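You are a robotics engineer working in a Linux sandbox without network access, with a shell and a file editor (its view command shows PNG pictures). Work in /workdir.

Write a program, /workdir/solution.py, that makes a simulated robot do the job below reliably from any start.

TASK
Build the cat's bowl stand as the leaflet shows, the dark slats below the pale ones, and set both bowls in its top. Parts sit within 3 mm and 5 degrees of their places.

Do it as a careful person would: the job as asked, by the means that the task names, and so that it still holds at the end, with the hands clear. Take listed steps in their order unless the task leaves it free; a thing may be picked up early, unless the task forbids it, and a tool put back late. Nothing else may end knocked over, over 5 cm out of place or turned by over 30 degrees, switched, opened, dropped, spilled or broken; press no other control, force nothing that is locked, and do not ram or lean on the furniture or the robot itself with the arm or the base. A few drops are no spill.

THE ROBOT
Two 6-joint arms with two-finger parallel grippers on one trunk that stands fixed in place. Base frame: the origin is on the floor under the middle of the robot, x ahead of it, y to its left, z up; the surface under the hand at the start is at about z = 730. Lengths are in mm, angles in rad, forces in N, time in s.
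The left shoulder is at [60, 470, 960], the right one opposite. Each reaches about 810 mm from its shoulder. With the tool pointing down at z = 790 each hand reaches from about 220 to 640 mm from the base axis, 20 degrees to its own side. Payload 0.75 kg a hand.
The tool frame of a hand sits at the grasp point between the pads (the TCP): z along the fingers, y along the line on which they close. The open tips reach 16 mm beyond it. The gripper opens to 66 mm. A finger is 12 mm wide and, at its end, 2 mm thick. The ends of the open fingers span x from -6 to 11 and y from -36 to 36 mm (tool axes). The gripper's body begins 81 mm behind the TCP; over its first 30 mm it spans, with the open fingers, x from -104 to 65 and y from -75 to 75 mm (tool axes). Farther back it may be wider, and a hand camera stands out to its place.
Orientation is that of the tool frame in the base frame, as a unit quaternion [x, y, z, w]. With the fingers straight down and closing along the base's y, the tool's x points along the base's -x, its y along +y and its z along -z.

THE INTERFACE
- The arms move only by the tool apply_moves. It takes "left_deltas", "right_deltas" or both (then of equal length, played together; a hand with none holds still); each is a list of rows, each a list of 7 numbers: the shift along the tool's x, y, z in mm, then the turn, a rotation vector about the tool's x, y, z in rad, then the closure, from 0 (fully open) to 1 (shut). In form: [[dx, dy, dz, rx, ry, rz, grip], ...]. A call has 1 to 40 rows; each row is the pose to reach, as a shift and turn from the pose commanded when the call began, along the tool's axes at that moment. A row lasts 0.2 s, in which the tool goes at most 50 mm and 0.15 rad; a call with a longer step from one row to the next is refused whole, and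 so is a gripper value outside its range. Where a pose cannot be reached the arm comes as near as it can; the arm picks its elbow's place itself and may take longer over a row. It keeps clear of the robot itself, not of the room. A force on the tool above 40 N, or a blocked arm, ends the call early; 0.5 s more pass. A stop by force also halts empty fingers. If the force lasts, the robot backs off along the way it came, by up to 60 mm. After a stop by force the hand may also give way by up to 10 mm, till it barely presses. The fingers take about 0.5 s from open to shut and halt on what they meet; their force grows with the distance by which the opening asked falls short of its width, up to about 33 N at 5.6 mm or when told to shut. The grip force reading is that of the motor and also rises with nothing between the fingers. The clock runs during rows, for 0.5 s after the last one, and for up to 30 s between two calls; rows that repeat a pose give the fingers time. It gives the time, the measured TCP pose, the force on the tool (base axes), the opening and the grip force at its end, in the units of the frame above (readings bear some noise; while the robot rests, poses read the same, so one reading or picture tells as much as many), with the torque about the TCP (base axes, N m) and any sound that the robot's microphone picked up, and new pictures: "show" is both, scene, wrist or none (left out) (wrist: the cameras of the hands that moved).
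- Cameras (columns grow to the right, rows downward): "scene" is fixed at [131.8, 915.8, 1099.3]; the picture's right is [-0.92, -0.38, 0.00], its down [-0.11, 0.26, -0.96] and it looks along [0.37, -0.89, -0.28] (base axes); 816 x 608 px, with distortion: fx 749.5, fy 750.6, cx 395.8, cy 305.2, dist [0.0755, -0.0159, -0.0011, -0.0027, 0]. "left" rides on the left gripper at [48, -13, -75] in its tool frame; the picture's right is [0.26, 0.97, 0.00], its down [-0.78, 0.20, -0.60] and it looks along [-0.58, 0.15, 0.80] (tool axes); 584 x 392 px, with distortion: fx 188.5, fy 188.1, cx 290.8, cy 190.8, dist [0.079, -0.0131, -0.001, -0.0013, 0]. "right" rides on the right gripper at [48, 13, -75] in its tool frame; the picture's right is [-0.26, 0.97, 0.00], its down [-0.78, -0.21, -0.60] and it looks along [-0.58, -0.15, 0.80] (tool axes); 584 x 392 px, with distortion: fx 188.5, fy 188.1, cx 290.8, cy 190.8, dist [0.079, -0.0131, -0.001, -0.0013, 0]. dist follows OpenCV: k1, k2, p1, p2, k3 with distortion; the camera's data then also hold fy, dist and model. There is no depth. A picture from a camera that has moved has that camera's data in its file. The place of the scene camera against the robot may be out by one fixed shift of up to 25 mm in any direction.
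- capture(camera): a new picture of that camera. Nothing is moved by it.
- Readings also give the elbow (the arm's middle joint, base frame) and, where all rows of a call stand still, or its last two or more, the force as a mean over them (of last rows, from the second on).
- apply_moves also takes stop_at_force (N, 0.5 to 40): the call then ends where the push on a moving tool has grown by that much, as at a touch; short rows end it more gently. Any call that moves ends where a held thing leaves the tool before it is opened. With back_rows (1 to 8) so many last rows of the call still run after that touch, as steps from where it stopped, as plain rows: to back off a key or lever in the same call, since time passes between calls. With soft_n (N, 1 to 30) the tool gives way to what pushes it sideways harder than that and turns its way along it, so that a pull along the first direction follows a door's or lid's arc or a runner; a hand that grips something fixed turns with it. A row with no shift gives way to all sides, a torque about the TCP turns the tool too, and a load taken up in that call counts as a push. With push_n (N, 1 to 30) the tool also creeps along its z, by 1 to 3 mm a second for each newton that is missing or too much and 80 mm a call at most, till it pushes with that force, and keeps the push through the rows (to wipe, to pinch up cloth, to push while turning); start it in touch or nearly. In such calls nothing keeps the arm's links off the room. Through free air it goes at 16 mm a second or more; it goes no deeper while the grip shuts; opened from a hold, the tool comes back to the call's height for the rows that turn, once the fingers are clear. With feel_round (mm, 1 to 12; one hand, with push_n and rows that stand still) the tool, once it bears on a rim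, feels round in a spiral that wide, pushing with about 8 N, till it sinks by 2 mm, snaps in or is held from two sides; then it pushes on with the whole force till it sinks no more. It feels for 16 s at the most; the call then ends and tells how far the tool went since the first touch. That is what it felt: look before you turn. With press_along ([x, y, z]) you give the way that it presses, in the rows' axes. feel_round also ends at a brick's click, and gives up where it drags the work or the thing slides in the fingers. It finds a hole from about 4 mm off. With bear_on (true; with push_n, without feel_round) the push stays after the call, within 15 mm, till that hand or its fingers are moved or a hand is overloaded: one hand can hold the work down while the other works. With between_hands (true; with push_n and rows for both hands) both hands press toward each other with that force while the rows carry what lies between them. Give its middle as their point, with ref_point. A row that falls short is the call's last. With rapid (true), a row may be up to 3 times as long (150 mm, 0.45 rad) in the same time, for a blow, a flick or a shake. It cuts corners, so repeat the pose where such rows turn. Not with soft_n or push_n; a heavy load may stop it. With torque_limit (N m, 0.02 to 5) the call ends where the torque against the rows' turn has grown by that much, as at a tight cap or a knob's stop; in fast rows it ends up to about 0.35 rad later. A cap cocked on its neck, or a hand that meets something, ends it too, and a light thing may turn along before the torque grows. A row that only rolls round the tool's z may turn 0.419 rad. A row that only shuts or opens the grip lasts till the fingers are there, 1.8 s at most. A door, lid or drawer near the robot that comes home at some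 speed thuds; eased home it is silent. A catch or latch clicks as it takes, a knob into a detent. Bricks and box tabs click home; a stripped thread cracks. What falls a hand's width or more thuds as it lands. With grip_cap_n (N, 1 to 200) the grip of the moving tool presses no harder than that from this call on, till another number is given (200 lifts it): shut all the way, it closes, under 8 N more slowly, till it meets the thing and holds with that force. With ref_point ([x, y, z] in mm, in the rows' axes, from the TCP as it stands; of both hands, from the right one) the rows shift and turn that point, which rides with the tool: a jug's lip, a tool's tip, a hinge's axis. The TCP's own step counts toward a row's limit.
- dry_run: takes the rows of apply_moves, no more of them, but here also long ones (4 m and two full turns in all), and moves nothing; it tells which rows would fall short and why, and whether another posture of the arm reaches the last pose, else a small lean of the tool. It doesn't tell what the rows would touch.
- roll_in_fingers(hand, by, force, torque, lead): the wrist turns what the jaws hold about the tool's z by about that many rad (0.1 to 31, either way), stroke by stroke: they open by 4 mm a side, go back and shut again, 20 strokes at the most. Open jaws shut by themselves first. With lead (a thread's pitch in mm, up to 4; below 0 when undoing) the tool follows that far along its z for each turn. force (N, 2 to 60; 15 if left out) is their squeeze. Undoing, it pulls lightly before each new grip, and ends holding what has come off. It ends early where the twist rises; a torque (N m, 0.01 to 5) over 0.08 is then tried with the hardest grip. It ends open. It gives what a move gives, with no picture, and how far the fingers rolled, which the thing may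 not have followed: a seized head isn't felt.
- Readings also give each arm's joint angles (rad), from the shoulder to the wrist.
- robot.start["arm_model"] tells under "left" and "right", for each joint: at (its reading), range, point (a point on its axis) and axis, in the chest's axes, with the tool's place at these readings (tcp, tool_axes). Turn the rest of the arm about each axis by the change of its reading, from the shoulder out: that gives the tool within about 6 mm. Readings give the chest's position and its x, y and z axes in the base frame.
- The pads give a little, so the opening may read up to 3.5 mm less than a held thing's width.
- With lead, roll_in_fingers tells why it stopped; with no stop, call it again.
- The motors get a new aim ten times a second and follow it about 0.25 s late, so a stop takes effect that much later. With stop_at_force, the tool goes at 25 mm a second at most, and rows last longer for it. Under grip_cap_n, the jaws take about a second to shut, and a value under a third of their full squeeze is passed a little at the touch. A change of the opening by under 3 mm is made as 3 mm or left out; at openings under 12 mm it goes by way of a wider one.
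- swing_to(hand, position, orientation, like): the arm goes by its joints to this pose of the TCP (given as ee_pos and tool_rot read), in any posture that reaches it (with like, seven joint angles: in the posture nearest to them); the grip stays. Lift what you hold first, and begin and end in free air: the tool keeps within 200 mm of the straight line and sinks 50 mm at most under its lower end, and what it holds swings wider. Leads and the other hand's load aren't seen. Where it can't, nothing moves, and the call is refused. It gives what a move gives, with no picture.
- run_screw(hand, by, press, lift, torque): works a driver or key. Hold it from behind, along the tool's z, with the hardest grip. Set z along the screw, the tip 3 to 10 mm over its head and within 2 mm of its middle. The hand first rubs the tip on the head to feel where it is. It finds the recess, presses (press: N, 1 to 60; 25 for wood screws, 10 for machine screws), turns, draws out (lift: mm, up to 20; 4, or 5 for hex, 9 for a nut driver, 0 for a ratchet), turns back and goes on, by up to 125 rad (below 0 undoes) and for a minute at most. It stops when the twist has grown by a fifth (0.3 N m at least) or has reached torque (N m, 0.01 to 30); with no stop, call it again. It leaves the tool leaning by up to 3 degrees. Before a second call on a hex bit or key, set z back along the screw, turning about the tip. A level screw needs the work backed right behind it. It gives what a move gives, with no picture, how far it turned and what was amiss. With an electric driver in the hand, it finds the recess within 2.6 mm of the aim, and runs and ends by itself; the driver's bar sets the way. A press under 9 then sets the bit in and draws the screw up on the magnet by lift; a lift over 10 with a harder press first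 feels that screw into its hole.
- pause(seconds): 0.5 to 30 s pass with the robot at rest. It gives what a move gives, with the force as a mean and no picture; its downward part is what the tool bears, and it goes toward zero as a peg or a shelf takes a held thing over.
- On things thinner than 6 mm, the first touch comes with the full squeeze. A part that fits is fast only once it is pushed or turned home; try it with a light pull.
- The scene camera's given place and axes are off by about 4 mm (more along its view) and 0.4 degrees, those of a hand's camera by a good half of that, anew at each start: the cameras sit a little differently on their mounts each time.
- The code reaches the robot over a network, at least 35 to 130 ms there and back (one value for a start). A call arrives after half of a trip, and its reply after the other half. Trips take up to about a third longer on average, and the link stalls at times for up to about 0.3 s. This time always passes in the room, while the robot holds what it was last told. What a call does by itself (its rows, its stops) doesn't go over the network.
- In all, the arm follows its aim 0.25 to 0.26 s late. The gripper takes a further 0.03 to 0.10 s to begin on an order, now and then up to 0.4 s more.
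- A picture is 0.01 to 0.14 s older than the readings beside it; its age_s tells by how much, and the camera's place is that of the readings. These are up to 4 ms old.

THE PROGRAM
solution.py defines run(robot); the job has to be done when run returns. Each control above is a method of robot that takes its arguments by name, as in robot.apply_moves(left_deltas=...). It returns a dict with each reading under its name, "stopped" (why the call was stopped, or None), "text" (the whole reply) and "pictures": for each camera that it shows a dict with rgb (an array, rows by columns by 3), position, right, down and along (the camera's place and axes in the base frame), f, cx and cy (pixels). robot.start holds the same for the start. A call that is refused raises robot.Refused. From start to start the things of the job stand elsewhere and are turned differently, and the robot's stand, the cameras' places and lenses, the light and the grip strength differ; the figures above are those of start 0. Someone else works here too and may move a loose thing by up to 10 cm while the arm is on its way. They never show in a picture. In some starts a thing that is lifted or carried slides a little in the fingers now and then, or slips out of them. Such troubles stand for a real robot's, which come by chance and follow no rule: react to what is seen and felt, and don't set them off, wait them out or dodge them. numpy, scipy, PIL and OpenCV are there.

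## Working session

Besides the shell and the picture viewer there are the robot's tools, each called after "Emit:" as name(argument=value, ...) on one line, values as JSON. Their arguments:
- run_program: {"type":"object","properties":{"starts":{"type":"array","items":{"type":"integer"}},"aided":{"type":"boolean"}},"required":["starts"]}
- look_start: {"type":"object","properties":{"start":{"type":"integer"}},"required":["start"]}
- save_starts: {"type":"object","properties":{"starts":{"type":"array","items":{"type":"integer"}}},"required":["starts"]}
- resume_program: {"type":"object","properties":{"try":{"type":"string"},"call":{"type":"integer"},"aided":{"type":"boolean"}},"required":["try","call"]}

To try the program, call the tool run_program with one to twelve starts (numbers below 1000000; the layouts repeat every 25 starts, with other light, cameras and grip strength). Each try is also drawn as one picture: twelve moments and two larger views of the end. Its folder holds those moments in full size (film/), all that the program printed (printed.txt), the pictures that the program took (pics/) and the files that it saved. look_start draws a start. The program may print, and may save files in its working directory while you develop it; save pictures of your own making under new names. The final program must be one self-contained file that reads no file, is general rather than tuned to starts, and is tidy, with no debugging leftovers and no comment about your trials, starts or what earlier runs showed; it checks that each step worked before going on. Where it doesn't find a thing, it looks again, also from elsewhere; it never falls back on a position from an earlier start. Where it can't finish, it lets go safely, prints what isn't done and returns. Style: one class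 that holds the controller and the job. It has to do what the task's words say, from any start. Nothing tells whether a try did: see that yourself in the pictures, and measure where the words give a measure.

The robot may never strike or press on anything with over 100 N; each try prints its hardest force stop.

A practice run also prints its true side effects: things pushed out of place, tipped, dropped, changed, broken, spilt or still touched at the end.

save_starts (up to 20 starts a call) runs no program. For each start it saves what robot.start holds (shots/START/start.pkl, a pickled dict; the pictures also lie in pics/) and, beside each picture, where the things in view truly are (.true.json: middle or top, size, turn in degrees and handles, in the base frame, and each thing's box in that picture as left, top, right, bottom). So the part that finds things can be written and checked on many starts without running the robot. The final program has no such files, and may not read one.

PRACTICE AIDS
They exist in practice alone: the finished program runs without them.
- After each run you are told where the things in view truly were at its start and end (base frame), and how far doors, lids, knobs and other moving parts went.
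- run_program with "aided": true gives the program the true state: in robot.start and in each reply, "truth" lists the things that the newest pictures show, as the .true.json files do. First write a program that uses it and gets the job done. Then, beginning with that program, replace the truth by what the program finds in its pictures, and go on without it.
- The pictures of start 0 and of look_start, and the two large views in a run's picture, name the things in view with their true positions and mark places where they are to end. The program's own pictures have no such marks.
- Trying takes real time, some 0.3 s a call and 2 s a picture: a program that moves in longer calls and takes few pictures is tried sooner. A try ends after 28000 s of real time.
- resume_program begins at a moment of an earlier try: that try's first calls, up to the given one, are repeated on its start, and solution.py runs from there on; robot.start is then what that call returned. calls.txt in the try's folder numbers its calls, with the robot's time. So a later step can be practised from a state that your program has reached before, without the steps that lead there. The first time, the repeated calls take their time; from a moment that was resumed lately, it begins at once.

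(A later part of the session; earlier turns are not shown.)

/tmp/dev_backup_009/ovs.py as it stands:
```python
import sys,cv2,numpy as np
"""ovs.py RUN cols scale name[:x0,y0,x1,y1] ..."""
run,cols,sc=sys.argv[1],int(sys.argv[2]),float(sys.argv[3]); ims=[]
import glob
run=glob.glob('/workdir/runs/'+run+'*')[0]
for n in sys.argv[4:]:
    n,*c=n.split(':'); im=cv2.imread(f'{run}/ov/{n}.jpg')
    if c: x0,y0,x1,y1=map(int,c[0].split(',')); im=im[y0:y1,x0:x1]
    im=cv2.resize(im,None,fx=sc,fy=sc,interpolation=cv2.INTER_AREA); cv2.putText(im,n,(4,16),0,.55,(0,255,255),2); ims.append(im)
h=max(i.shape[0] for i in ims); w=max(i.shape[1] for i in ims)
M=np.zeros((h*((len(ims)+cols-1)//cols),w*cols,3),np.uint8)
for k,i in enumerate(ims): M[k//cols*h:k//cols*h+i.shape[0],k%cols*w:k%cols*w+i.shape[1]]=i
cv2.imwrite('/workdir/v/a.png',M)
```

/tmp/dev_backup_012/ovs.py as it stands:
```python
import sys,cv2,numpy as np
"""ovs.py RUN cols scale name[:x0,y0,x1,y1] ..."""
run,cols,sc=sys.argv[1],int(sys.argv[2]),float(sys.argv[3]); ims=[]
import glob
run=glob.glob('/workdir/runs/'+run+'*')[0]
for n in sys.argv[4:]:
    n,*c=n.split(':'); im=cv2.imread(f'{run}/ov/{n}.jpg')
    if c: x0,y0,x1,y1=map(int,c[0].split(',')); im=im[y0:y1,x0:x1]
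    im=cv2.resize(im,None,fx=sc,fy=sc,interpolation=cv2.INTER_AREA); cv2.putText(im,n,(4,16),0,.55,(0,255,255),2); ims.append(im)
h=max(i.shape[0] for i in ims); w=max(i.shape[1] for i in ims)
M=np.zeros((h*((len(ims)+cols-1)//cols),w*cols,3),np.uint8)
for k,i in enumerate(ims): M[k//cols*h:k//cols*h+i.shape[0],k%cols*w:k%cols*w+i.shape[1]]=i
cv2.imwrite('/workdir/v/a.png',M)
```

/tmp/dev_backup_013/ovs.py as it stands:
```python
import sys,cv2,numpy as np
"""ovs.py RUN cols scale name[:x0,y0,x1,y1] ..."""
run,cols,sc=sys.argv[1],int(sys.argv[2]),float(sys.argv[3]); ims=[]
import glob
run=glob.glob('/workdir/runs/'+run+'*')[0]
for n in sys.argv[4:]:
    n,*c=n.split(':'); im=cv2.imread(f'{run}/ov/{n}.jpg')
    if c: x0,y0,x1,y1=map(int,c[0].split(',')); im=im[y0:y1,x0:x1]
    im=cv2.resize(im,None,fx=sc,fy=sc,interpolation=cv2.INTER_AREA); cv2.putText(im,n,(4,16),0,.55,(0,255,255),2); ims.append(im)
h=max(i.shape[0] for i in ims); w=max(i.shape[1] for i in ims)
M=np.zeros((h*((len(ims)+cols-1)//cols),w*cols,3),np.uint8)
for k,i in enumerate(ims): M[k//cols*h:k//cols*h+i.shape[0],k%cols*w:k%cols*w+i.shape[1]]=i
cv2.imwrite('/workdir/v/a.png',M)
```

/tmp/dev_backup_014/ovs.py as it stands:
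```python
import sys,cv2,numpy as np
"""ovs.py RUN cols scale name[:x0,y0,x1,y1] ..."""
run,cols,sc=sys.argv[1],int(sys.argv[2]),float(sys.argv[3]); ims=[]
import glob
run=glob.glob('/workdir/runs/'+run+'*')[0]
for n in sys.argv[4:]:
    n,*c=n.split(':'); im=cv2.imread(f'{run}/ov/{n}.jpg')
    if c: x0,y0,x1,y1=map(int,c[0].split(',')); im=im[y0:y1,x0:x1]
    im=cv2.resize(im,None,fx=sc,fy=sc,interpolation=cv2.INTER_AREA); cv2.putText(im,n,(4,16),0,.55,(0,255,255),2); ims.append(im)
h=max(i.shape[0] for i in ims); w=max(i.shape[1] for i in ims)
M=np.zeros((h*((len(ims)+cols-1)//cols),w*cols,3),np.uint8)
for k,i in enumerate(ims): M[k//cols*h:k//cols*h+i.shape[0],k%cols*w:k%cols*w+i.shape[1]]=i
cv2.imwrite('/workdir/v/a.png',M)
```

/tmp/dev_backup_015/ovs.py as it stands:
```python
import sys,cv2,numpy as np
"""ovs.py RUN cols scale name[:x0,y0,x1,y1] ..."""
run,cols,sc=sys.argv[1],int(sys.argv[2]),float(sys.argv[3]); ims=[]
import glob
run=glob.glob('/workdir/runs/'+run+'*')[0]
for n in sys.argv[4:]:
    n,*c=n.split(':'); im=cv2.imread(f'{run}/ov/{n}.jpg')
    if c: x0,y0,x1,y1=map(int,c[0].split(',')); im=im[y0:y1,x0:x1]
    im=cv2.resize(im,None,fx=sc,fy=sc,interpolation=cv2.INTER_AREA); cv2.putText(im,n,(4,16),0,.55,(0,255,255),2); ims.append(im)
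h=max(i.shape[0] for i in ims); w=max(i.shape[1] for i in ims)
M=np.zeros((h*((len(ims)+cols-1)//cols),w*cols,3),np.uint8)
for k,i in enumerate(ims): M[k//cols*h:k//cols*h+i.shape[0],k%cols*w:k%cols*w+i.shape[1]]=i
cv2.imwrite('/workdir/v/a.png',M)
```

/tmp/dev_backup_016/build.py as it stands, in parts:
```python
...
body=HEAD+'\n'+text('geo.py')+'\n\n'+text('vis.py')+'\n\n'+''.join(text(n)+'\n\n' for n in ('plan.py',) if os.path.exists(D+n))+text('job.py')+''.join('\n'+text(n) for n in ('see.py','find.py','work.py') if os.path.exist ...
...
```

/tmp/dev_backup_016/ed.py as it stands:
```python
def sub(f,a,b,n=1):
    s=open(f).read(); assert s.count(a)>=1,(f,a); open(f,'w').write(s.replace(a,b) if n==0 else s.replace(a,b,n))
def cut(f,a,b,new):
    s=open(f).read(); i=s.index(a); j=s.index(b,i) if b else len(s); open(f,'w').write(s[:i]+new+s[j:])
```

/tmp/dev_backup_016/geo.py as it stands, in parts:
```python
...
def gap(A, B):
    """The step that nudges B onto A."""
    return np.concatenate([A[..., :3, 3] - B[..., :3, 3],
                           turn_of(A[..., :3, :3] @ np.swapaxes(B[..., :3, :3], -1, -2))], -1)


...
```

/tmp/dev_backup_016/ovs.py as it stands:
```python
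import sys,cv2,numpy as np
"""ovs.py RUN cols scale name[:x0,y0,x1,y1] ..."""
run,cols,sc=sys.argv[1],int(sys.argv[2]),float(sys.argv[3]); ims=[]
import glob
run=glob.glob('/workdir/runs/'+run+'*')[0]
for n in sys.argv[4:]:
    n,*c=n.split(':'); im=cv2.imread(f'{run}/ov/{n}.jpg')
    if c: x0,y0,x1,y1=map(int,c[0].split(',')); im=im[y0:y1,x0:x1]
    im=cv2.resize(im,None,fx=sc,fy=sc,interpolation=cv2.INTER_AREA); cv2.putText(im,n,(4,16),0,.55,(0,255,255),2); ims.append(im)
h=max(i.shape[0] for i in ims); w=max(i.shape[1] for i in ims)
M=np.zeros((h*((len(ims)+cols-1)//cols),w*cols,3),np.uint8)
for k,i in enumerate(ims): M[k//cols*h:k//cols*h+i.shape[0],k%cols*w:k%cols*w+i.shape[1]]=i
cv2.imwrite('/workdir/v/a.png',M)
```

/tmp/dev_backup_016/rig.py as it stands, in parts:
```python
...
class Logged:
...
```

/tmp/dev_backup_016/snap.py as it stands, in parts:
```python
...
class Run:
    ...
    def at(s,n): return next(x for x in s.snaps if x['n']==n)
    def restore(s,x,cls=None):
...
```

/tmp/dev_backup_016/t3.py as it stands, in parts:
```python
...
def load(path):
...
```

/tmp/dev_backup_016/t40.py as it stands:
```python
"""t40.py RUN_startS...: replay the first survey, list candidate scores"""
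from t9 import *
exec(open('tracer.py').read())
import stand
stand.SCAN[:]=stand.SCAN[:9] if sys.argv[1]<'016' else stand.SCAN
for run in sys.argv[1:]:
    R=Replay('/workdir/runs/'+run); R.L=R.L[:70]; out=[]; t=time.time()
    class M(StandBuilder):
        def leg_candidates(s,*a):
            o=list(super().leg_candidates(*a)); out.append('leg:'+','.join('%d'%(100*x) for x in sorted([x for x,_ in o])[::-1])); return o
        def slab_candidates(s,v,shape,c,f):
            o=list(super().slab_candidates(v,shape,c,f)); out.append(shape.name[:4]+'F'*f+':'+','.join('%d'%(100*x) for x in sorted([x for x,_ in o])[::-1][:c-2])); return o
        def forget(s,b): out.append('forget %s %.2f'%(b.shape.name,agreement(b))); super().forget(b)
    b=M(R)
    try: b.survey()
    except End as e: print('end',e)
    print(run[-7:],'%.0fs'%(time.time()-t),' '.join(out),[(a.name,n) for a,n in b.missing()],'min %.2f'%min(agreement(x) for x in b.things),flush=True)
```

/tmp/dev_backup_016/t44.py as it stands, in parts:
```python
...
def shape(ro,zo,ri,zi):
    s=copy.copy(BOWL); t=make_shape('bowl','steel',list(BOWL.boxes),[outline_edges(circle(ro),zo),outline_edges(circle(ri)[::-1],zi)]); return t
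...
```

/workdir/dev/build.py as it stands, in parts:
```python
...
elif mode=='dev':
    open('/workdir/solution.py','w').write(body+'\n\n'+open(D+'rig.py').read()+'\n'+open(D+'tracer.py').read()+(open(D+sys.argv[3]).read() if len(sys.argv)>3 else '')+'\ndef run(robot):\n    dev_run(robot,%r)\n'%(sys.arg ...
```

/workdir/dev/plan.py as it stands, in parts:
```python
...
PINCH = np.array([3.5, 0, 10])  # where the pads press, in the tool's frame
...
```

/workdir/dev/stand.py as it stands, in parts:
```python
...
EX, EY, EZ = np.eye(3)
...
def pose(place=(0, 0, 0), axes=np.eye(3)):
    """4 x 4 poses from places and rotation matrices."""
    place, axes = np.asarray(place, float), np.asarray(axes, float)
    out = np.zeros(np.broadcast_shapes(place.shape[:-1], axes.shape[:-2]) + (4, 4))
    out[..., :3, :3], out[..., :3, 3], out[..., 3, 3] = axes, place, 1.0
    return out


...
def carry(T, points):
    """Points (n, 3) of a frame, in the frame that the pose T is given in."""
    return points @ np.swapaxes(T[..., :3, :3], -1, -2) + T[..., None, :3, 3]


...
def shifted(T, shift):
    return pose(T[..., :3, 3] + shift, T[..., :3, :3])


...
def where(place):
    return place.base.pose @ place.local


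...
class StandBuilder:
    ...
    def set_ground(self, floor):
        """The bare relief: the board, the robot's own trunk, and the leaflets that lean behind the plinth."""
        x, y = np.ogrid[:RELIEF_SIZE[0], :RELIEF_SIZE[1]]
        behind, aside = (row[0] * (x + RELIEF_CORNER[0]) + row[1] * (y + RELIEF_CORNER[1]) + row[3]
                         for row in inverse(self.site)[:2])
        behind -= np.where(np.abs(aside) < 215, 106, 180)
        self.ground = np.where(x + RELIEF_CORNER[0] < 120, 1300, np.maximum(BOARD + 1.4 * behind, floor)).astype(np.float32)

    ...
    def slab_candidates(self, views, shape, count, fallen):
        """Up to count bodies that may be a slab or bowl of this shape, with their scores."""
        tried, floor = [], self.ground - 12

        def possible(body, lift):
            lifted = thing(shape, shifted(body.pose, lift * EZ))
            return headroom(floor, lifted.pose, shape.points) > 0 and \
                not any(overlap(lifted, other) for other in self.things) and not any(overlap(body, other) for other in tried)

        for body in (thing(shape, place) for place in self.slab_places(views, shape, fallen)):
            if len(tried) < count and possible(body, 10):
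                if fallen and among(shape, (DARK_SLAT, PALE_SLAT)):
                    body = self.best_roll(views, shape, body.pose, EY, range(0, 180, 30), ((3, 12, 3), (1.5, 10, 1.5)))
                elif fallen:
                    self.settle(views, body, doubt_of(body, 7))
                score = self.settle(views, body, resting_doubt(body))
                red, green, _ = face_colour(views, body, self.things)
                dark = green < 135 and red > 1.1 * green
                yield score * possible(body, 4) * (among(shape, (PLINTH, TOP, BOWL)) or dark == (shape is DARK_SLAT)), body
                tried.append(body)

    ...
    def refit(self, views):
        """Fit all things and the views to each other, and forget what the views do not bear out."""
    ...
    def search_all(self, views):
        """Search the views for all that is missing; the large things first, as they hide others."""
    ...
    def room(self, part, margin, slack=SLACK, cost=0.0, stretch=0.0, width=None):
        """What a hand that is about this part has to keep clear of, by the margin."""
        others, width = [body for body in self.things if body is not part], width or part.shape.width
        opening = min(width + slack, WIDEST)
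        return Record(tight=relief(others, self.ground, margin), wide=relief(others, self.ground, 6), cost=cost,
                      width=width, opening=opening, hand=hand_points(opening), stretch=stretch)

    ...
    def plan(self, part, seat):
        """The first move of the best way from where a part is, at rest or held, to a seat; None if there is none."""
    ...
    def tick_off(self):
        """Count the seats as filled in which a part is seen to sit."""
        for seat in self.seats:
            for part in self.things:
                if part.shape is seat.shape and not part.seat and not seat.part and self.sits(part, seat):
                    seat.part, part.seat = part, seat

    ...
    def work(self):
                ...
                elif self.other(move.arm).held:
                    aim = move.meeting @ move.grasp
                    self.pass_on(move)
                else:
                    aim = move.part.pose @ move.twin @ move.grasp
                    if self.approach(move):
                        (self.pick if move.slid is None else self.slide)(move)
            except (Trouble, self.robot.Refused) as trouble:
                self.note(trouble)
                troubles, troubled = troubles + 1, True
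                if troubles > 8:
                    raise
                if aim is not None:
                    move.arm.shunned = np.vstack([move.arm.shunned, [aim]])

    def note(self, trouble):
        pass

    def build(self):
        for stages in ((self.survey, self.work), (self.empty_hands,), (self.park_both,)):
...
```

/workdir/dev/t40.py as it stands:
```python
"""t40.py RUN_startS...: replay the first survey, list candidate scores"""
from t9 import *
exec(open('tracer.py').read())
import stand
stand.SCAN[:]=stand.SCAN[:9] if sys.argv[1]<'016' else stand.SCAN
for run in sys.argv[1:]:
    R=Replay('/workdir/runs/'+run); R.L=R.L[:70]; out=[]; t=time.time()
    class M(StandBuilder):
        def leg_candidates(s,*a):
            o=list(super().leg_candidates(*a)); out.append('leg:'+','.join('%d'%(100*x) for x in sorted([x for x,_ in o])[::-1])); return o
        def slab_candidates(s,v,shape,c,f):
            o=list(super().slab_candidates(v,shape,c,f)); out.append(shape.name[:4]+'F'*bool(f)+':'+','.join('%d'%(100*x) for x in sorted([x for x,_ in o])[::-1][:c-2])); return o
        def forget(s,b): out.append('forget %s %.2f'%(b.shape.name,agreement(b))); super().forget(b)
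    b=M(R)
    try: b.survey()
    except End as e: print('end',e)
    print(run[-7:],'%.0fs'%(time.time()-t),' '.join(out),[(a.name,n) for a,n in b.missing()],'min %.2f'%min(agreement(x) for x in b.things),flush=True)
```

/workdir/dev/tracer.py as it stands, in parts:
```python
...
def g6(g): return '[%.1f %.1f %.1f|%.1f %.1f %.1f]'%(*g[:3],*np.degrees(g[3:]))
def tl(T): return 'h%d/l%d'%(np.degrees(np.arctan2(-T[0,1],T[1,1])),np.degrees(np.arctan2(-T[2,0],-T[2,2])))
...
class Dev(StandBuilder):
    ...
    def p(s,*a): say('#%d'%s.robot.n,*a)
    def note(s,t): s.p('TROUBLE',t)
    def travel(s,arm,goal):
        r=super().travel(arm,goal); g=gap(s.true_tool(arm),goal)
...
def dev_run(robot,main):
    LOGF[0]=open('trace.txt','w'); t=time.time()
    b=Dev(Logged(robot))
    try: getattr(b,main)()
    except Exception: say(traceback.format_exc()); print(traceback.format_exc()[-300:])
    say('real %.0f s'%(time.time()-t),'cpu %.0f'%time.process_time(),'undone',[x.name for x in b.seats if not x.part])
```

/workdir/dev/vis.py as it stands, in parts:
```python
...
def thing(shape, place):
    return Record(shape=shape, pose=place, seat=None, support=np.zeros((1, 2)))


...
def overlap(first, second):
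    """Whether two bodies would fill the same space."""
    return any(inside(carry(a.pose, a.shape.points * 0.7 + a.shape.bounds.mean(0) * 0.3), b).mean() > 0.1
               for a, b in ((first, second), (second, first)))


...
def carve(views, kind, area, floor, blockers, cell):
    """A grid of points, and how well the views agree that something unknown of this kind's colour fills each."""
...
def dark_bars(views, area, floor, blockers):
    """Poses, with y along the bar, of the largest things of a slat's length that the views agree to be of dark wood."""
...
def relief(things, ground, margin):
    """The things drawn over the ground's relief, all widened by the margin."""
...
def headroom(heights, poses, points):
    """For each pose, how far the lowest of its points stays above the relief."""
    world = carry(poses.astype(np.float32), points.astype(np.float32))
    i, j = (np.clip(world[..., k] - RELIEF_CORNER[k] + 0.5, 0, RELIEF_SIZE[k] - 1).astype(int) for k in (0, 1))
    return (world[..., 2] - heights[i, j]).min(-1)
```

```bash
cd /workdir/dev && export OMP_NUM_THREADS=1 OPENBLAS_NUM_THREADS=1 && sed -i 's/R.L=R.L\[:70\]/R.L=R.L[:60]/' t40.py && (python t40.py 016_start35 016_start42 016_start43 016_start44 017_start53 017_start55 017_start64 017_start67 > ../v/o1.txt 2>&1 &  python t40.py 016_start46 016_start47 016_start48 016_start49 017_start60 017_start68 017_start50 017_start51 > ../v/o2.txt 2>&1; wait; cat ../v/o1.txt ../v/o2.txt)
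```

```text
start35 22s rack:87,32 top:93,14 leg:80,80,80,79,18 dark:86,77,0 pale:79,77,31 end :80,78,41 bowl:89,87,23 [] min 0.00
start42 23s rack:72,33 top:93,24 leg:76,76,72,71,11 dark:78,71,0 pale:71,67,37 end :78,77,36 bowl:82,80,0 [] min 0.60
start43 23s rack:80,26 top:93,26 leg:87,85,79,78,22 dark:91,91,0 pale:93,85,52 end :85,80,47 bowl:92,91,0 [] min 0.60
start44 23s rack:84,0 top:96,13 leg:84,84,84,83,25 dark:84,68,0 pale:79,78,41 end :81,79,32 bowl:83,81,24 [] min 0.00
start53 23s rack:85,29 top:93,12 leg:78,78,71,64,23 dark:79,70,0 pale:88,67,35 end :81,80,52 bowl:78,76,26 [] min 0.65
start55 25s rack:85,23 top:85,13 leg:84,80,78,72,14 dark:88,80,0 pale:92,85,37 end :76,72,0 bowl:89,88,31 [] min 0.66
start64 23s rack:87,22 top:96,22 leg:88,87,83,78,24 dark:84,74,0 pale:81,79,49 end :83,81,35 bowl:91,87,0 [] min 0.00
start67 23s rack:70,33 top:91,23 leg:80,79,73,71,12 dark:79,67,0 pale:76,74,39 end :76,75,42 bowl:86,84,29 [] min 0.14
start46 22s rack:82,0 top:89,13 leg:85,80,77,67,17 dark:89,76,0 pale:84,79,45 end :75,75,0 bowl:89,88,32 [] min 0.27
start47 24s rack:72,0 top:91,17 leg:82,76,74,73,27 dark:84,64,0 pale:77,75,39 end :80,76,31 bowl:84,79,25 [] min 0.68
start48 23s rack:79,0 top:86,12 leg:76,73,72,70,25 dark:82,72,0 pale:70,69,42 end :75,73,37 bowl:81,79,28 [] min 0.23
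start49 22s rack:80,0 top:92,14 leg:86,78,77,77,22 dark:87,84,0 pale:77,73,39 end :81,77,39 bowl:93,82,26 [] min 0.61
start60 23s rack:87,0 top:93,13 leg:86,80,79,73,11 dark:77,69,0 pale:82,76,35 end :83,80,0 bowl:86,80,47 [] min 0.40
start68 24s rack:82,29 top:94,25 leg:86,85,82,80,28 dark:89,89,0 pale:96,83,43 end :78,78,48 bowl:92,90,33 [] min 0.46
start50 24s rack:80,0 top:94,15 leg:84,80,76,76,13 dark:75,71,0 pale:82,76,42 end :78,77,35 bowl:87,87,22 [] min 0.72
start51 23s rack:93,0 top:95,19 leg:87,83,80,71,31 dark:86,86,0 pale:82,79,54 end :84,81,37 bowl:91,90,0 [] min 0.45
```

```bash
cd /workdir/dev
cat > t52.py <<'E'
"""t52.py RUN_startS n: search_all on a snapshot, then choose"""
from snap import *
r=Run(sys.argv[1])
for n in map(int,sys.argv[2:]):
    b,views,_=r.restore(r.at(n)); b.rounds=1; b.refit(views); t=time.time(); b.search_all(views); b.tick_off(); print('%.0fs'%(time.time()-t))
    step=next(s for s in b.steps if not all(x.part for x in s))
    for part in [p for p in b.things if not p.seat and p.shape is step[0].shape]:
        t=time.time(); seat=next(s for s in step if not s.part); m=b.plan(part,seat); o='%s %s t%d:'%(part.shape.name,part.pose[:3,3].round(),np.degrees(np.arccos(abs(part.pose[2,2]))))
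        if m: o+=' %s %s %s cost %.1f open %d %s'%(m.arm.name,carry(m.grasp,PINCH[None])[0].round(),tl(part.pose@m.twin@m.grasp),m.cost,m.room.opening,'goal '+m.goal.name if hasattr(m,'goal') else 'edges' if m.slid is None else 'SLIDE '+g6(gap(m.slid,part.pose)))
        print(o,'%.1fs'%(time.time()-t),flush=True)
E
export OMP_NUM_THREADS=1 OPENBLAS_NUM_THREADS=1; (python t52.py 017_start55 292; python t52.py 017_start53 343;  python t52.py 017_start60 399 445; python t52.py 017_start68 388) > ../v/o1.txt 2>&1 & python t41.py > ../v/o2.txt 2>&1; wait; cat ../v/o1.txt ../v/o2.txt | cut -c1-200
```

```text
#291 FOUND dark slat[471, -82, 751]:0.83 MISSING []
12s
dark slat [ 475. -175.  756.] t0: right [ -0. -70.   1.] h0/l5 cost 7.9 open 21 goal rack 0.7s
dark slat [471. -82. 751.] t65: right [ 2. 69. -0.] h0/l8 cost 3.2 open 42 edges 3.6s
#342 FOUND dark slat[392, 56, 756]:0.83 bowl[371, 585, 830]:0.80 MISSING []
24s
dark slat [ 524. -143.  758.] t0: right [ -0. -90.   1.] h0/l0 cost 12.4 open 21 goal rack 2.0s
dark slat [392.  56. 756.] t41: left [-8. -0.  9.] h-149/l0 cost 0.0 open 1 SLIDE [-45.0 0.1 -10.6|0.1 48.4 -0.1] 3.4s
#398 FOUND dark slat[523, -210, 756]:0.63 MISSING []
12s
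dark slat [ 523. -210.  756.] t89: right [-10.  -0.   0.] h0/l0 cost 0.0 open 1 SLIDE [-45.0 12.1 -0.2|0.7 -0.0 -0.0] 3.8s
#444 FOUND dark slat[522, -210, 757]:0.67 MISSING []
14s
dark slat [ 522. -210.  757.] t89: right [10. -0.  0.] h14/l0 cost -0.0 open 1 SLIDE [-45.0 11.9 -0.1|-0.4 -0.0 0.0] 4.0s
#387 FOUND end panel[422, -50, 762]:0.91 MISSING []
18s
end panel [448. 481. 774.] t0: left [ 0. 10. 10.] h0/l0 cost 7.3 open 21 goal rack 0.2s
end panel [422. -50. 762.] t89: right [ 2. 32. -0.] h-21/l0 cost 0.2 open 66 edges 0.8s
dark slat [338. 265. 762.] h-75: left [-1. 23.  0.] h-75/l0 0.1 -> right [ -0. -90.   1.] h89/l0 8.6 7.3s
dark slat [ 389. -103.  769.] h0: right [-2.  0.  0.] h0/l0 0.0 -> left [ 0. 90.  1.] h-90/l35 9.1 6.2s
dark slat [411.  64. 762.] h84: left [-2.  0.  0.] h84/l0 0.0 -> right [ -0. -40.   8.] h89/l29 7.7 7.2s
dark slat [341.  96. 746.] h-104: left [-2.  0.  0.] h-104/l0 0.0 -> right [ -0. -70.   1.] h89/l5 12.7 6.4s
dark slat [348. 181. 762.] h37: left [-2.  0.  0.] h37/l0 0.0 -> right [ -0. -40.   8.] h89/l29 7.7 8.3s
dark slat [478.  83. 769.] h1: left [-2.  0. -0.] h-178/l0 0.0 -> right [ -0. -70.   1.] h89/l5 12.7 6.6s
dark slat [378. -19. 769.] h-155: right [-2.  0. -0.] h24/l0 0.0 -> left [ 0. 70.  1.] h-90/l0 2.1 8.9s
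dark slat [ 332. -103.  762.] h-117: right [-2.  0. -0.] h62/l0 0.0 -> left [ 0. 90.  1.] h-90/l35 9.1 6.9s
dark slat [361. 175. 762.] h-132: left [-2.  0.  0.] h-132/l0 0.0 -> right [ -0. -40.   8.] h89/l29 7.7 8.2s
dark slat [429. 108. 769.] h160: left [-2.  0. -0.] h-19/l0 0.0 -> right [ -0. -70.   1.] h89/l5 12.7 6.3s
dark slat [436.  36. 769.] h-137: left [-2.  0.  0.] h42/l0 0.4 -> right [ -0. -40.   8.] h89/l29 7.7 8.0s
dark slat [ 362. -148.  746.] h-167: right [-2. 23.  0.] h12/l0 0.1 -> left [ 0. 90.  1.] h-90/l35 9.1 6.5s
dark slat [553.  94. 769.] h143: left [-2. 69.  0.] h-36/l0 0.7 -> right [ -0. -20.   1.] h89/l35 7.3 7.4s
dark slat [384.  -6. 769.] h173: right [-2.  0.  0.] h173/l0 0.0 -> left [ 0. 90.  1.] h-90/l35 9.1 6.5s
Traceback (most recent call last):
  File "/workdir/dev/t41.py", line 18, in <module>
    o+=' -> %s %s %s %.1f'%(m.arm.name,carry(m.grasp,PINCH[None])[0].round(),tl(m.grasp),m.cost) if m else ' NO PASS'
                                             ^^^^^^^
AttributeError: 'types.SimpleNamespace' object has no attribute 'grasp'
```

```bash
cd /workdir/dev && cat job.py && sed -n 75,121p geo.py
```

```text
WIDEST = 66.0
BOARD = 742.0  # the job's board lies on the bench
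PLINTH_HEIGHT = BOARD + 23
PALE_WOOD = np.array([245, 230, 203])
# What each hand looks at first: x and y from the plinth (y to its own side), heading, distance.
SCAN = [(0, 50, -15, 360), (0, 110, -70, 270), (-120, 90, -10, 270), (-200, 120, 0, 270), (-160, 300, 0, 270),
        (-50, 280, 0, 270), (60, 280, 0, 280), (-50, 400, 60, 280), (-70, 200, -90, 280),
        (-240, 260, -90, 290), (-160, 380, -90, 290)]
SHORTEST_SPAN, LONGEST_SPAN = 270.0, 596.0  # from shoulder to wrist
STRETCH = 3.0  # how much of its reserve in reach a hand may use for a part that it already holds
SLACK = 13.0  # how much wider than a part the fingers open to pass it
NUDGE = 1.8  # from how far off the middle of its hole a bowl is nudged back
MEETING = np.array([390.0, 0.0, 930.0])  # where one hand passes a part to the other
STOPOVER = 5.0  # what it costs, beside awkward poses, to set a part down on its way
TURNING = [0, 1, 3, 4, 5, 6]  # the robot lists seven joints, of which these turn
# How far the errors of an arm's readings may go: joint zeros (rad), the shoulder's place (mm),
# and the camera's place on the hand (mm, rad).
ARM_ERRORS = np.array([0.015, 0.008, 0.01] + [0.04] * 3 + [12.0] * 3 + [0.4, 0.4, 0.7] + [0.004] * 3)


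class Trouble(Exception):
    """A step did not work as it should."""


class StandBuilder:
    """Builds the cat's bowl stand: sees, plans and moves."""

    def __init__(self, robot):
        self.robot = robot
        self.arms = {name: self.make_arm(name, side) for name, side in (('left', 1), ('right', -1))}
        self.read(robot.start)
        self.scene_pose = camera_pose(robot.start['pictures']['scene'])
        self.plinth, self.rack = thing(PLINTH, pose()), thing(RACK, pose())
        self.steps = seats_on(self.plinth)
        self.seats = [seat for step in self.steps for seat in step]
        self.site = self.ground = self.last = self.dropped_at = None
        self.things, self.rounds, self.replans, self.stale = [], 0, 0, False
        self.balance = {name: np.ones(3, np.float32) for name in ('scene', *self.arms)}

    # ------------------------------------------------------------ the arms and their errors

    def make_arm(self, name, side):
        start = self.robot.start
        model = start['arm_model'][name]
        points = np.array(model['point'])
        arm = Record(name=name, side=side, shoulder=points[1] + start['chest position'],
                     upper=np.linalg.norm(points[3] - points[1]), fore=np.linalg.norm(points[5] - points[3]),
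                     tool=np.linalg.norm(model['tcp'] - points[5]),
                     errors=np.zeros(len(ARM_ERRORS)), doubt=np.diag(ARM_ERRORS ** 2),
                     trim=np.zeros((2, 6)), command=None, in_step=False, grip=0.0, held=None,
                     bias=np.eye(4), lens=None, shunned=np.zeros((0, 4, 4)))
        arm.mount = inverse(self.reading(start, name)) @ camera_pose(start['pictures'][name])
        q = joints_for(arm, self.reading(start, name))[0]
        axes = jacobian(arm, q)[3:].T
        arm.signs = np.sign(np.sum(axes * np.array(model['axis'])[TURNING], 1))
        arm.zeros = q - arm.signs * np.array(model['at'])[TURNING]
        arm.limits = np.sort(arm.signs * np.array(model['range'])[TURNING].T + arm.zeros, 0) + \
            np.outer([1, -1], [0.1, 0.04, 0.1, 1.2, 0.1, 0.15])
        return arm

    @staticmethod
    def reading(reply, name):
        return pose(reply[name + '_ee_pos'], Rotation.from_quat(reply[name + '_tool_rot']).as_matrix())

    def read(self, reply):
        for name, arm in self.arms.items():
            arm.q = joints_for(arm, self.reading(reply, name))[0]
            if arm.held is not None:
                arm.held.pose = self.seen_tool(arm) @ arm.in_hand
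            arm.opening = reply[name + '_opening']
        return reply

    @staticmethod
    def true_tool(arm, q=None, errors=None):
        """Where the tool truly is at these motor angles."""
        q, errors = arm.q if q is None else q, arm.errors if errors is None else errors
        return shifted(tool_pose(arm, q + errors[..., :6]), errors[..., 6:9])

    def seen_tool(self, arm):
        """Where the tool is, given the last picture from about here."""
        return inverse(arm.bias) @ self.true_tool(arm)

    @staticmethod
    def true_mount(arm, errors=None):
        return nudge(np.eye(4), (arm.errors if errors is None else errors)[..., 9:]) @ arm.mount

    @staticmethod
    def motor_angles(arm, tool):
        """The motor angles that truly bring the tool to these poses, and the wrist's span."""
        q, span = joints_for(arm, shifted(tool, -arm.errors[6:9]), least_bend=0.25)
        return q - arm.errors[:6], span

    def reachable(self, arm, tool, stretch=0.0):
        """Whether the hand gets to these poses with some reserve, which stretch (mm) uses up."""
        q, span = self.motor_angles(arm, tool)
        within = (q > arm.limits[0] - stretch / 200) & (q < arm.limits[1] + stretch / 200)
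        within = within.all(-1) & (span > SHORTEST_SPAN - 10 * stretch) & (span < LONGEST_SPAN + stretch)
        return within & (np.abs(q[..., 4] - 1.125) < 0.825 + stretch / 50)

    def links(self, arm, q=None):
        """The arm's links, as things that hide and hinder."""
        q = arm.q if q is None else q
        frames, tool = shifted(link_poses(arm, q + arm.errors[:6]), arm.errors[6:9]), self.true_tool(arm, q)
        return [thing(PALM, tool), thing(finger_shape(arm.opening), tool), thing(LINK, frames[2]),
                thing(LINK, frames[1]), thing(COLUMN, frames[0])]

    def expect(self, views):
        """Put one hand's views where the arm's known errors place them; returns that belief."""
        arm, slopes = views[0].arm, []
        probes = arm.errors + 0.01 * np.diag(ARM_ERRORS)
        for view in views:
            view.pose, view.mount = self.true_tool(arm, view.q), self.true_mount(arm)
            moved = self.true_tool(arm, view.q, probes) @ self.true_mount(arm, probes) @ inverse(view.mount)
            slopes.append(gap(moved, view.pose).T / (0.01 * ARM_ERRORS))
        slope = np.vstack(slopes)
        known = belief(views, slope @ arm.doubt @ slope.T + np.kron(np.eye(len(views)), spread(0.45, 0.12)))
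        known.slope = slope
        return known

    def learn(self, known):
        """Update an arm's errors from where its pictures turned out to be taken; the rest is its bias there."""
        arm, last = known.items[0].arm, known.items[-1]
        gain = arm.doubt @ known.slope.T @ np.linalg.inv(known.doubt)
        arm.errors = arm.errors + gain @ gap(np.array([view.pose for view in known.items]), known.poses).ravel()
        arm.doubt = arm.doubt - gain @ (known.doubt - known.left) @ gain.T + np.diag((0.01 * ARM_ERRORS) ** 2)
        arm.bias = self.true_tool(arm, last.q) @ inverse(last.pose)

    # ------------------------------------------------------------ moving

    @staticmethod
    def lag(arm, q):
        """How far the joints rest from their command after moving up and after moving down."""
        reach = arm.upper * np.sin(q[1]) + arm.fore * np.sin(q[1] + q[2])
        levers = -jacobian(arm, q)[2]
        sag = np.array([0, 0.052 * reach - 5.2, 6.5, 0.055 * levers[3], 0.02 * levers[4], 0])
        sag[1:3] += np.array([0.02, 0.04]) * (levers[1] - reach)
        friction = np.array([2.4, 0.03 * reach, 7.0, 3.5, 3.7, 2.8])
        return np.array([sag - friction, sag + friction]) / 1000 + arm.trim

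    def send(self, arm, commands):
        """Command these joint angles, one row each."""
        poses = []
        for tool in tool_pose(arm, np.array(commands)):
            last = poses[-1] if poses else arm.command
            step = gap(tool, last)
            pieces = int(max(np.linalg.norm(step[:3]) / 48, np.linalg.norm(step[3:]) / 0.14)) + 1
            poses += [nudge(last, step * (k + 1) / pieces) for k in range(pieces)]
        for first in range(0, len(poses), 40):
            steps = inverse(arm.command) @ np.array(poses[first:first + 40])
            rows = np.column_stack([steps[:, :3, 3], turn_of(steps), np.full(len(steps), arm.grip)])
            reply = self.read(self.robot.apply_moves(**{arm.name + '_deltas': rows.tolist()}))
            arm.command = poses[first + len(rows) - 1]
            if reply['stopped'] or 'out of reach' in reply['text']:
                arm.command, arm.in_step = tool_pose(arm, arm.q - self.lag(arm, arm.q).mean(0)), False
                raise Trouble(f'the {arm.name} hand was stopped: {reply["stopped"] or "out of reach"}')

    def follow(self, arm, path, free=True):
        """Take the joints through these angles, leading each by its sag and friction; in free air, learn those."""
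        command, last = joints_for(arm, arm.command)[0], arm.q
        up, down = self.lag(arm, last)
        slack = np.clip((last - command - up) / np.maximum(down - up, 1e-3), 0, 1)
        commands, still = [], np.ones(6, bool)
        for q in path:
            slack = np.clip(slack - (q - last) / 0.001, 0, 1)
            still &= np.abs(q - arm.q) < 2e-4
            up, down = self.lag(arm, q)
            commands.append(np.where(still, command, q - up - slack * (down - up)))
            last = q
        self.send(arm, commands)
        if free:
            miss = np.clip(arm.q - last, -0.012, 0.012) * ~still
            arm.trim += 0.45 * miss * np.array([(slack == 0) + 0.5 * (slack == 1), (slack == 1) + 0.5 * (slack == 0)])

    def relax(self, arm):
        """Stop pushing, without moving."""
        self.send(arm, [arm.q - self.lag(arm, arm.q).mean(0)])

    def line(self, arm, goal, pace, start=None):
        """Joint angles along the straight way to a tool pose, at about pace mm a row."""
        start = self.true_tool(arm) if start is None else start
        step = gap(goal, start)
        rows = int(max(np.linalg.norm(step[:3]), 200 * np.linalg.norm(step[3:])) / pace) + 2
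        share = np.sin(np.linspace(0, np.pi / 2, rows + 1)) ** 2
        path = np.unwrap(self.motor_angles(arm, nudge(start, np.outer(share, step)))[0], axis=0)
        return np.clip(path, arm.limits[0] - 0.05, arm.limits[1] + 0.05)

    def lower(self, arm, goal, way=EZ, free=True):
        """Line up with the goal at once, then go straight in, against the way."""
        over = shifted(goal, 0.9 * (gap(self.true_tool(arm), goal)[:3] @ way) * way)
        self.follow(arm, np.vstack([self.line(arm, over, 12)[1:], self.line(arm, goal, 7, over)[1:]]), free)

    def withdraw(self, arm, shift):
        self.follow(arm, self.line(arm, shifted(self.true_tool(arm), shift), 12)[1:], free=False)

    def swing(self, arm, q):
        """Go to these joint angles, in free air; this also makes the commanded pose known."""
        command = tool_pose(arm, q - self.lag(arm, q).mean(0))
        self.read(self.robot.swing_to(hand=arm.name, position=command[:3, 3].tolist(),
                                      orientation=Rotation.from_matrix(command[:3, :3]).as_quat().tolist(),
                                      like=np.insert((q - arm.zeros) * arm.signs, 2, 0).tolist()))
        arm.command, arm.in_step = command, True

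    def arc(self, arm, start, goal):
        """Joint angles of a smooth move by the joints."""
        tools = tool_pose(arm, np.linspace(start, goal, 12))
        steps = gap(tools[1:], tools[:-1])
        rows = int(np.maximum(np.linalg.norm(steps[:, :3], axis=1) / 28, np.linalg.norm(steps[:, 3:], axis=1) / 0.09).sum()) + 2
        share = np.linspace(0, 1, rows + 1)[1:]
        return start + np.outer(share - 0.6 * np.sin(2 * np.pi * share) / (2 * np.pi), goal - start)

    def set_grip(self, arm, opening):
        arm.grip = float(np.clip(1 - opening / WIDEST, 0, 1))
        self.send(arm, [joints_for(arm, arm.command)[0]])

    def other(self, arm):
        return next(other for other in self.arms.values() if other is not arm)

    def heights(self, arm, margin):
        """The relief that this arm has to keep clear of; a parked hand is high above its ways."""
        hands = [] if self.parked(self.other(arm)) else self.links(self.other(arm))[:2]
        return relief([item for item in self.things if item is not arm.held] + hands, self.ground, margin)

    @staticmethod
    def bulk(arm):
        """Points on the hand and on what it holds."""
        held = [] if arm.held is None else [carry(arm.in_hand, arm.held.shape.points)]
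        return np.vstack([hand_points(arm.opening)] + held)

    def travel(self, arm, goal):
        """Go straight up till clear of all that may stand about, across by the joints, and straight down."""
        heights, bulk, arm.bias = np.maximum(self.heights(arm, 12), BOARD + 85), self.bulk(arm), np.eye(4)
        ends = np.array([self.true_tool(arm), goal])
        lifts = np.clip(18 - headroom(heights, ends, bulk), 0, 160)
        for extra in range(0, 200, 25):
            up, down = (self.line(arm, shifted(end, (lift + extra) * EZ), 16, end) for end, lift in zip(ends, lifts))
            across = self.arc(arm, up[-1], down[-1])
            if headroom(heights, self.true_tool(arm, across), bulk).min() > 12:
                break
        else:
            raise Trouble(f'there is no clear way for the {arm.name} hand')
        if not arm.in_step:
            self.follow(arm, up, free=False)
            self.swing(arm, up[-1])
            up = up[-1:]
        self.follow(arm, np.vstack([up[1:], across, down[-2::-1]]))

    @staticmethod
    def home(arm):
        return tool_at(arm.shoulder + (270, -70 * arm.side, 40))

    def parked(self, arm):
        return np.linalg.norm(gap(self.true_tool(arm), self.home(arm))[:3]) < 40

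    def park(self, arm):
        if not self.parked(arm):
            self.travel(arm, self.home(arm))

    def park_both(self):
        for arm in self.arms.values():
            self.park(arm)

# Joints: waist, shoulder, elbow, forearm roll, wrist pitch, wrist roll. With all
# six at zero the arm points straight up.

JOINT_AXES = np.array([EZ, EY, EY, EZ, EY, EZ])


def link_poses(arm, q):
    """Poses of the six joints' frames and of the tool, (..., 7, 4, 4)."""
    q = np.asarray(q, float)
    lengths = [0, 0, arm.upper, 0, arm.fore, 0]
    T, out = pose(arm.shoulder), []
    for j in range(6):
        T = T @ pose(lengths[j] * EZ) @ spin(JOINT_AXES[j], q[..., j])
        out.append(T)
    return np.stack(out + [T @ pose(arm.tool * EZ)], -3)


def tool_pose(arm, q):
    return link_poses(arm, q)[..., 6, :, :]


def jacobian(arm, q):
    """Shift and turn of the tool for each joint's turn, (..., 6, 6)."""
    links = link_poses(arm, q)
    axes = (links[..., :6, :3, :3] @ JOINT_AXES[..., None])[..., 0]
    lever = links[..., 6:, :3, 3] - links[..., :6, :3, 3]
    return np.swapaxes(np.concatenate([np.cross(axes, lever), axes], -1), -1, -2)


def joints_for(arm, T, least_bend=0.0):
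    """Elbow-up joint angles for tool poses, and the wrist's distance from the shoulder."""
    wrist = T[..., :3, 3] - arm.tool * T[..., :3, 2] - arm.shoulder
    span = np.linalg.norm(wrist, axis=-1)
    waist = np.arctan2(wrist[..., 1], wrist[..., 0])
    elbow = np.arccos(np.clip((span ** 2 - arm.upper ** 2 - arm.fore ** 2) / (2 * arm.upper * arm.fore),
                              -1, np.cos(least_bend)))
    shoulder = np.arccos(wrist[..., 2] / span) - np.arctan2(arm.fore * np.sin(elbow),
                                                            arm.upper + arm.fore * np.cos(elbow))
    W = inverse(spin(EZ, waist) @ spin(EY, shoulder + elbow)) @ T
    return np.stack([waist, shoulder, elbow, np.arctan2(W[..., 1, 2], W[..., 0, 2]),
                     np.arccos(np.clip(W[..., 2, 2], -1, 1)),
                     np.arctan2(W[..., 2, 1], -W[..., 2, 0])], -1), span


def tool_at(place, heading=0.0, lean=0.0):
    """Tool pointing down, then leaned toward the heading; its camera trails behind."""
    return pose(place) @ spin(EZ, heading) @ spin(EY, np.pi - np.asarray(lean))
```

```bash
cd /workdir/dev && ls ../runs/017_start53/ov | tr '\n' ' ' | grep -o '3[0-4][0-9]r.jpg' | tr '\n' ' '; python ovs.py 017_start53 2 0.55 334r 336r 338r 340r
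```

```text
324r.jpg 326r.jpg 328r.jpg 330r.jpg 332r.jpg 334r.jpg 336r.jpg 338r.jpg 340r.jpg 342r.jpg 345r.jpg 
```

View /workdir/v/a.png

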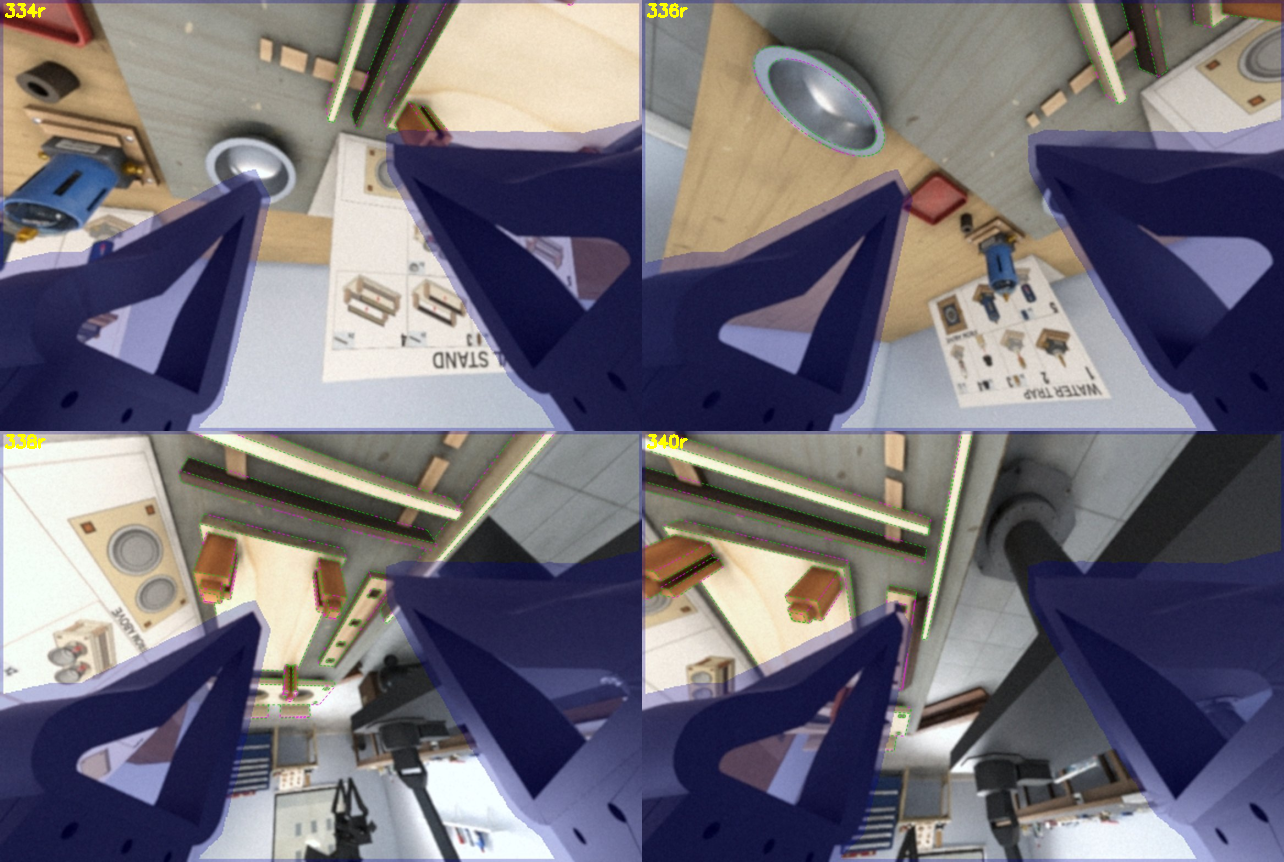

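```bash
cd /workdir/dev && python t45.py 017 2>&1 | cut -c1-200 | head -30
```

```text
017_start53 #130 cat bowl [ 674. -305.  763.] (last #129) -> [ 743. -254.  763.] hand 199
```

```bash
cd /workdir/dev && python - <<'E'
import json,glob,numpy as np,collections
D=collections.defaultdict(list)
for s in range(25):
    T={}
    for f in glob.glob(f'/workdir/shots/{s}/**/*.true.json',recursive=True):
        j=json.load(open(f)); j=j if isinstance(j,list) else j.get('things',j)
        for t in j: T[(t['name'],tuple(t.get('centre',t.get('top',[0]))))]=t
    pl=next((t for t in T.values() if 'plinth' in t['name']),None)
    for t in T.values():
        if not any(k in t['name'] for k in('leg','slat','panel','plinth','stand top')) and 'centre' in t: D[t['name']].append(list(np.array(t['centre'])-[*pl['centre'][:2],0])+list(t['size'])+[t['yaw']])
for k,v in D.items(): v=np.array(v); print(k,len(v),v.min(0).round(),v.max(0).round())
E
```

```text
cat bowl 50 [-169. -467.  760.  117.  114.   43. -146.] [ 114. -367.  763.  117.  114.   43.  178.]
bowl stand job board 21 [ 35.   0. 745. 900. 540.  30. -90.] [ 35.   0. 745. 900. 540.  30. -90.]
scrap tray 4 [  52. -512.  741.  100.   80.   22.  -90.] [  52. -512.  741.  100.   80.   22.  -90.]
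clogged filter 1 [ 135. -512.  747.   26.   26.   34.  -90.] [ 135. -512.  747.   26.   26.   34.  -90.]
bowl stand leaflet 6 [206.   0. 875. 420. 193. 265. -90.] [206.   0. 875. 420. 193. 265. -90.]
```

```bash
cd /workdir/dev && python - <<'E'
from ed import *
sub('see.py',"behind -= np.where(np.abs(aside) < 215, 106, 180)","behind -= np.select([np.abs(aside) < 215, np.abs(aside) < 440], [106, 270], 180)")
cut('find.py',"        tried, floor = [], self.ground - 12","        for body in (thing(shape, place) for place in self.slab_places",'''        tried, floor, beneath = [], self.ground - 12, relief(self.things, self.ground, 3)

        def possible(body, doubt):
            """Whether the body neither sinks into anything nor floats, give or take the doubt."""
            lifted = thing(shape, shifted(body.pose, doubt * EZ))
            return headroom(floor, lifted.pose, shape.points) > 0 and \\
                headroom(beneath, body.pose, shape.points) < 20 + doubt and \\
                not any(overlap(lifted, other) for other in self.things) and \\
                not any(overlap(body, other) for other in tried)

''')
sub('work.py',"                self.note(trouble)\n","                print('Trying anew, as', trouble)\n")
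sub('work.py',"""    def note(self, trouble):
        pass

""","")
sub('tracer.py',"    def note(s,t): s.p('TROUBLE',t)\n","")
sub('tracer.py',"    b=Dev(Logged(robot))\n","    b=Dev(Logged(robot)); import builtins\n    globals()['print']=lambda *a: b.p('TROUBLE',*a[1:]) if a[0]=='Trying anew, as' else builtins.print(*a)\n")
E
python build.py; awk 'length>120{print FILENAME":"FNR": "length}' geo.py vis.py plan.py job.py see.py find.py work.py | wc -l;  awk 'length>120{print FILENAME":"FNR":"$0}' geo.py vis.py plan.py job.py see.py find.py work.py; python -m pyflakes stand.py 2>&1 | head; export OMP_NUM_THREADS=1 OPENBLAS_NUM_THREADS=1; python t52.py 017_start53 343 281
```

```text
25
vis.py:79:                      [edges[~flush], upright_edges(square, body, end - chamfer), upright_edges(square, chamfer - end, -body),
vis.py:269:    across *= np.where(np.sum((project(view, carry(local, points + 0.05 * outward)) - at) * across, 1) < 0, -1, 1)[:, None]
vis.py:270:    scale = np.linalg.norm(np.sum((project(view, carry(local, points + 0.01 * np.eye(3)[:, None])) - at) * across, -1), axis=0)
vis.py:271:    return Record(points=points, at=at, across=across, rim=~facing[row].all(1), row=row, scale=np.minimum(100 * scale, 8),
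vis.py:368:                add([(body, back), (view, -back @ lever)], np.linalg.inv(doubt), gap(held, inverse(view.pose) @ body.pose))
vis.py:391:        body.support[[view is other for other in views]] = found.weight.sum(), found.weight @ np.minimum(found.agree / 0.65, 1)
vis.py:603:        seen[maybe] += telling * np.where(blocked(eye, grid[maybe], list(blockers) + view.robot), vote[maybe], free[maybe])
vis.py:617:            bars.append(pose(points.mean(0) + ends.mean() * along, np.column_stack([np.cross(along, across), along, across])))
vis.py:624:    tilts = [(0, 0)] + [(tilt, heading) for tilt in (50, 64, 77, 90) for heading in range(0, 360 - 180 * (tilt == 90), 15)]
vis.py:626:    core = np.array([(*at, z) for z in np.linspace(-28, 28, 5) for at in circle(9, count=6)] + [(0, 0, -40), (0, 0, 40)] * 3)
vis.py:707:                   for x in np.linspace(x0, x1, int((x1 - x0) / 9) + 2) for y in np.linspace(y0, y1, int((y1 - y0) / 9) + 2)]
plan.py:41:    slab.edge_grasps = np.concatenate([spin(EY, np.pi / 2) @ pinches([(x, 0, 1.5) for x in places], [90, 270], range(-32, 33, 8))
plan.py:44:TAPS = tool_at((0, 0, 0), rad(np.arange(0, 360, 15))[:, None], rad(np.arange(0, 50, 5))).reshape(-1, 4, 4) @ pose([-PINCH[0], 0, -16])
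plan.py:50:    corners = np.array([(x, y, z) for z, left, right, _, half in sections for x in (left, right) for y in (-half, half)])
job.py:207:        rows = int(np.maximum(np.linalg.norm(steps[:, :3], axis=1) / 28, np.linalg.norm(steps[:, 3:], axis=1) / 0.09).sum()) + 2
see.py:27:            for place in sweep([view], PLINTH, heights, ((280, 780), (-300, 420)), attitudes(range(-90, 90, 3)), 2, 4, 3):
see.py:44:        self.ground = np.where(x + RELIEF_CORNER[0] < 120, 1300, np.maximum(BOARD + 1.4 * behind, floor)).astype(np.float32)
see.py:125:            play = block_diag(spread(0.01, 0.001), *[spread(1.2 if body.shape is BOWL else 0.3, 0.4) for body in frame[1:]])
find.py:70:                yield score * possible(body, 4) * (among(shape, (PLINTH, TOP, BOWL)) or dark == (shape is DARK_SLAT)), body
find.py:78:            options = self.slab_candidates(views, shape, count + (7 if fallen else 3), not among(shape, (PLINTH, RACK)) and fallen)
find.py:104:        self.things = [other for other in self.things if other is not body and not (other.seat and other.seat.base is body)]
work.py:23:            np.maximum(np.abs(q[:, 5]) - 2.4, 0) + np.clip((230 - tools[:, 0, 3] + arm.tool * tools[:, 0, 2]) / 30, 0, 1.5)
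work.py:47:            costs = np.array([self.efforts(arm, where(goal) @ grasps, space, goal.drop, 1.0 if goal is seat else 0.3) + rest
work.py:103:            if headroom(tighter.tight, slid, shape.points) > -4 and np.isfinite(self.easiest(slid, grasps, costs, room).cost):
work.py:126:        """The next move for a step of the leaflet: on with the part in work, else with one that lies, else the easiest."""
python3.13: No module named pyflakes
#342 FOUND bowl[752, -260, 782]:0.75 dark slat[392, 56, 756]:0.83 MISSING []
18s
dark slat [ 524. -143.  758.] t0: right [ -0. -90.   1.] h0/l0 cost 12.1 open 21 goal rack 1.8s
dark slat [392.  56. 756.] t41: left [-8. -0.  9.] h-150/l0 cost -0.0 open 1 SLIDE [-45.0 0.1 -10.6|0.1 48.4 -0.1] 3.0s
#280 FOUND bowl[752, -260, 781]:0.81 MISSING []
5s
dark slat [ 524. -143.  758.] t0: 0.1s
dark slat [421.  57. 775.] t0: left [ 0. 90.  1.] h-90/l35 cost 5.7 open 21 goal far dark slat 0.0s
```

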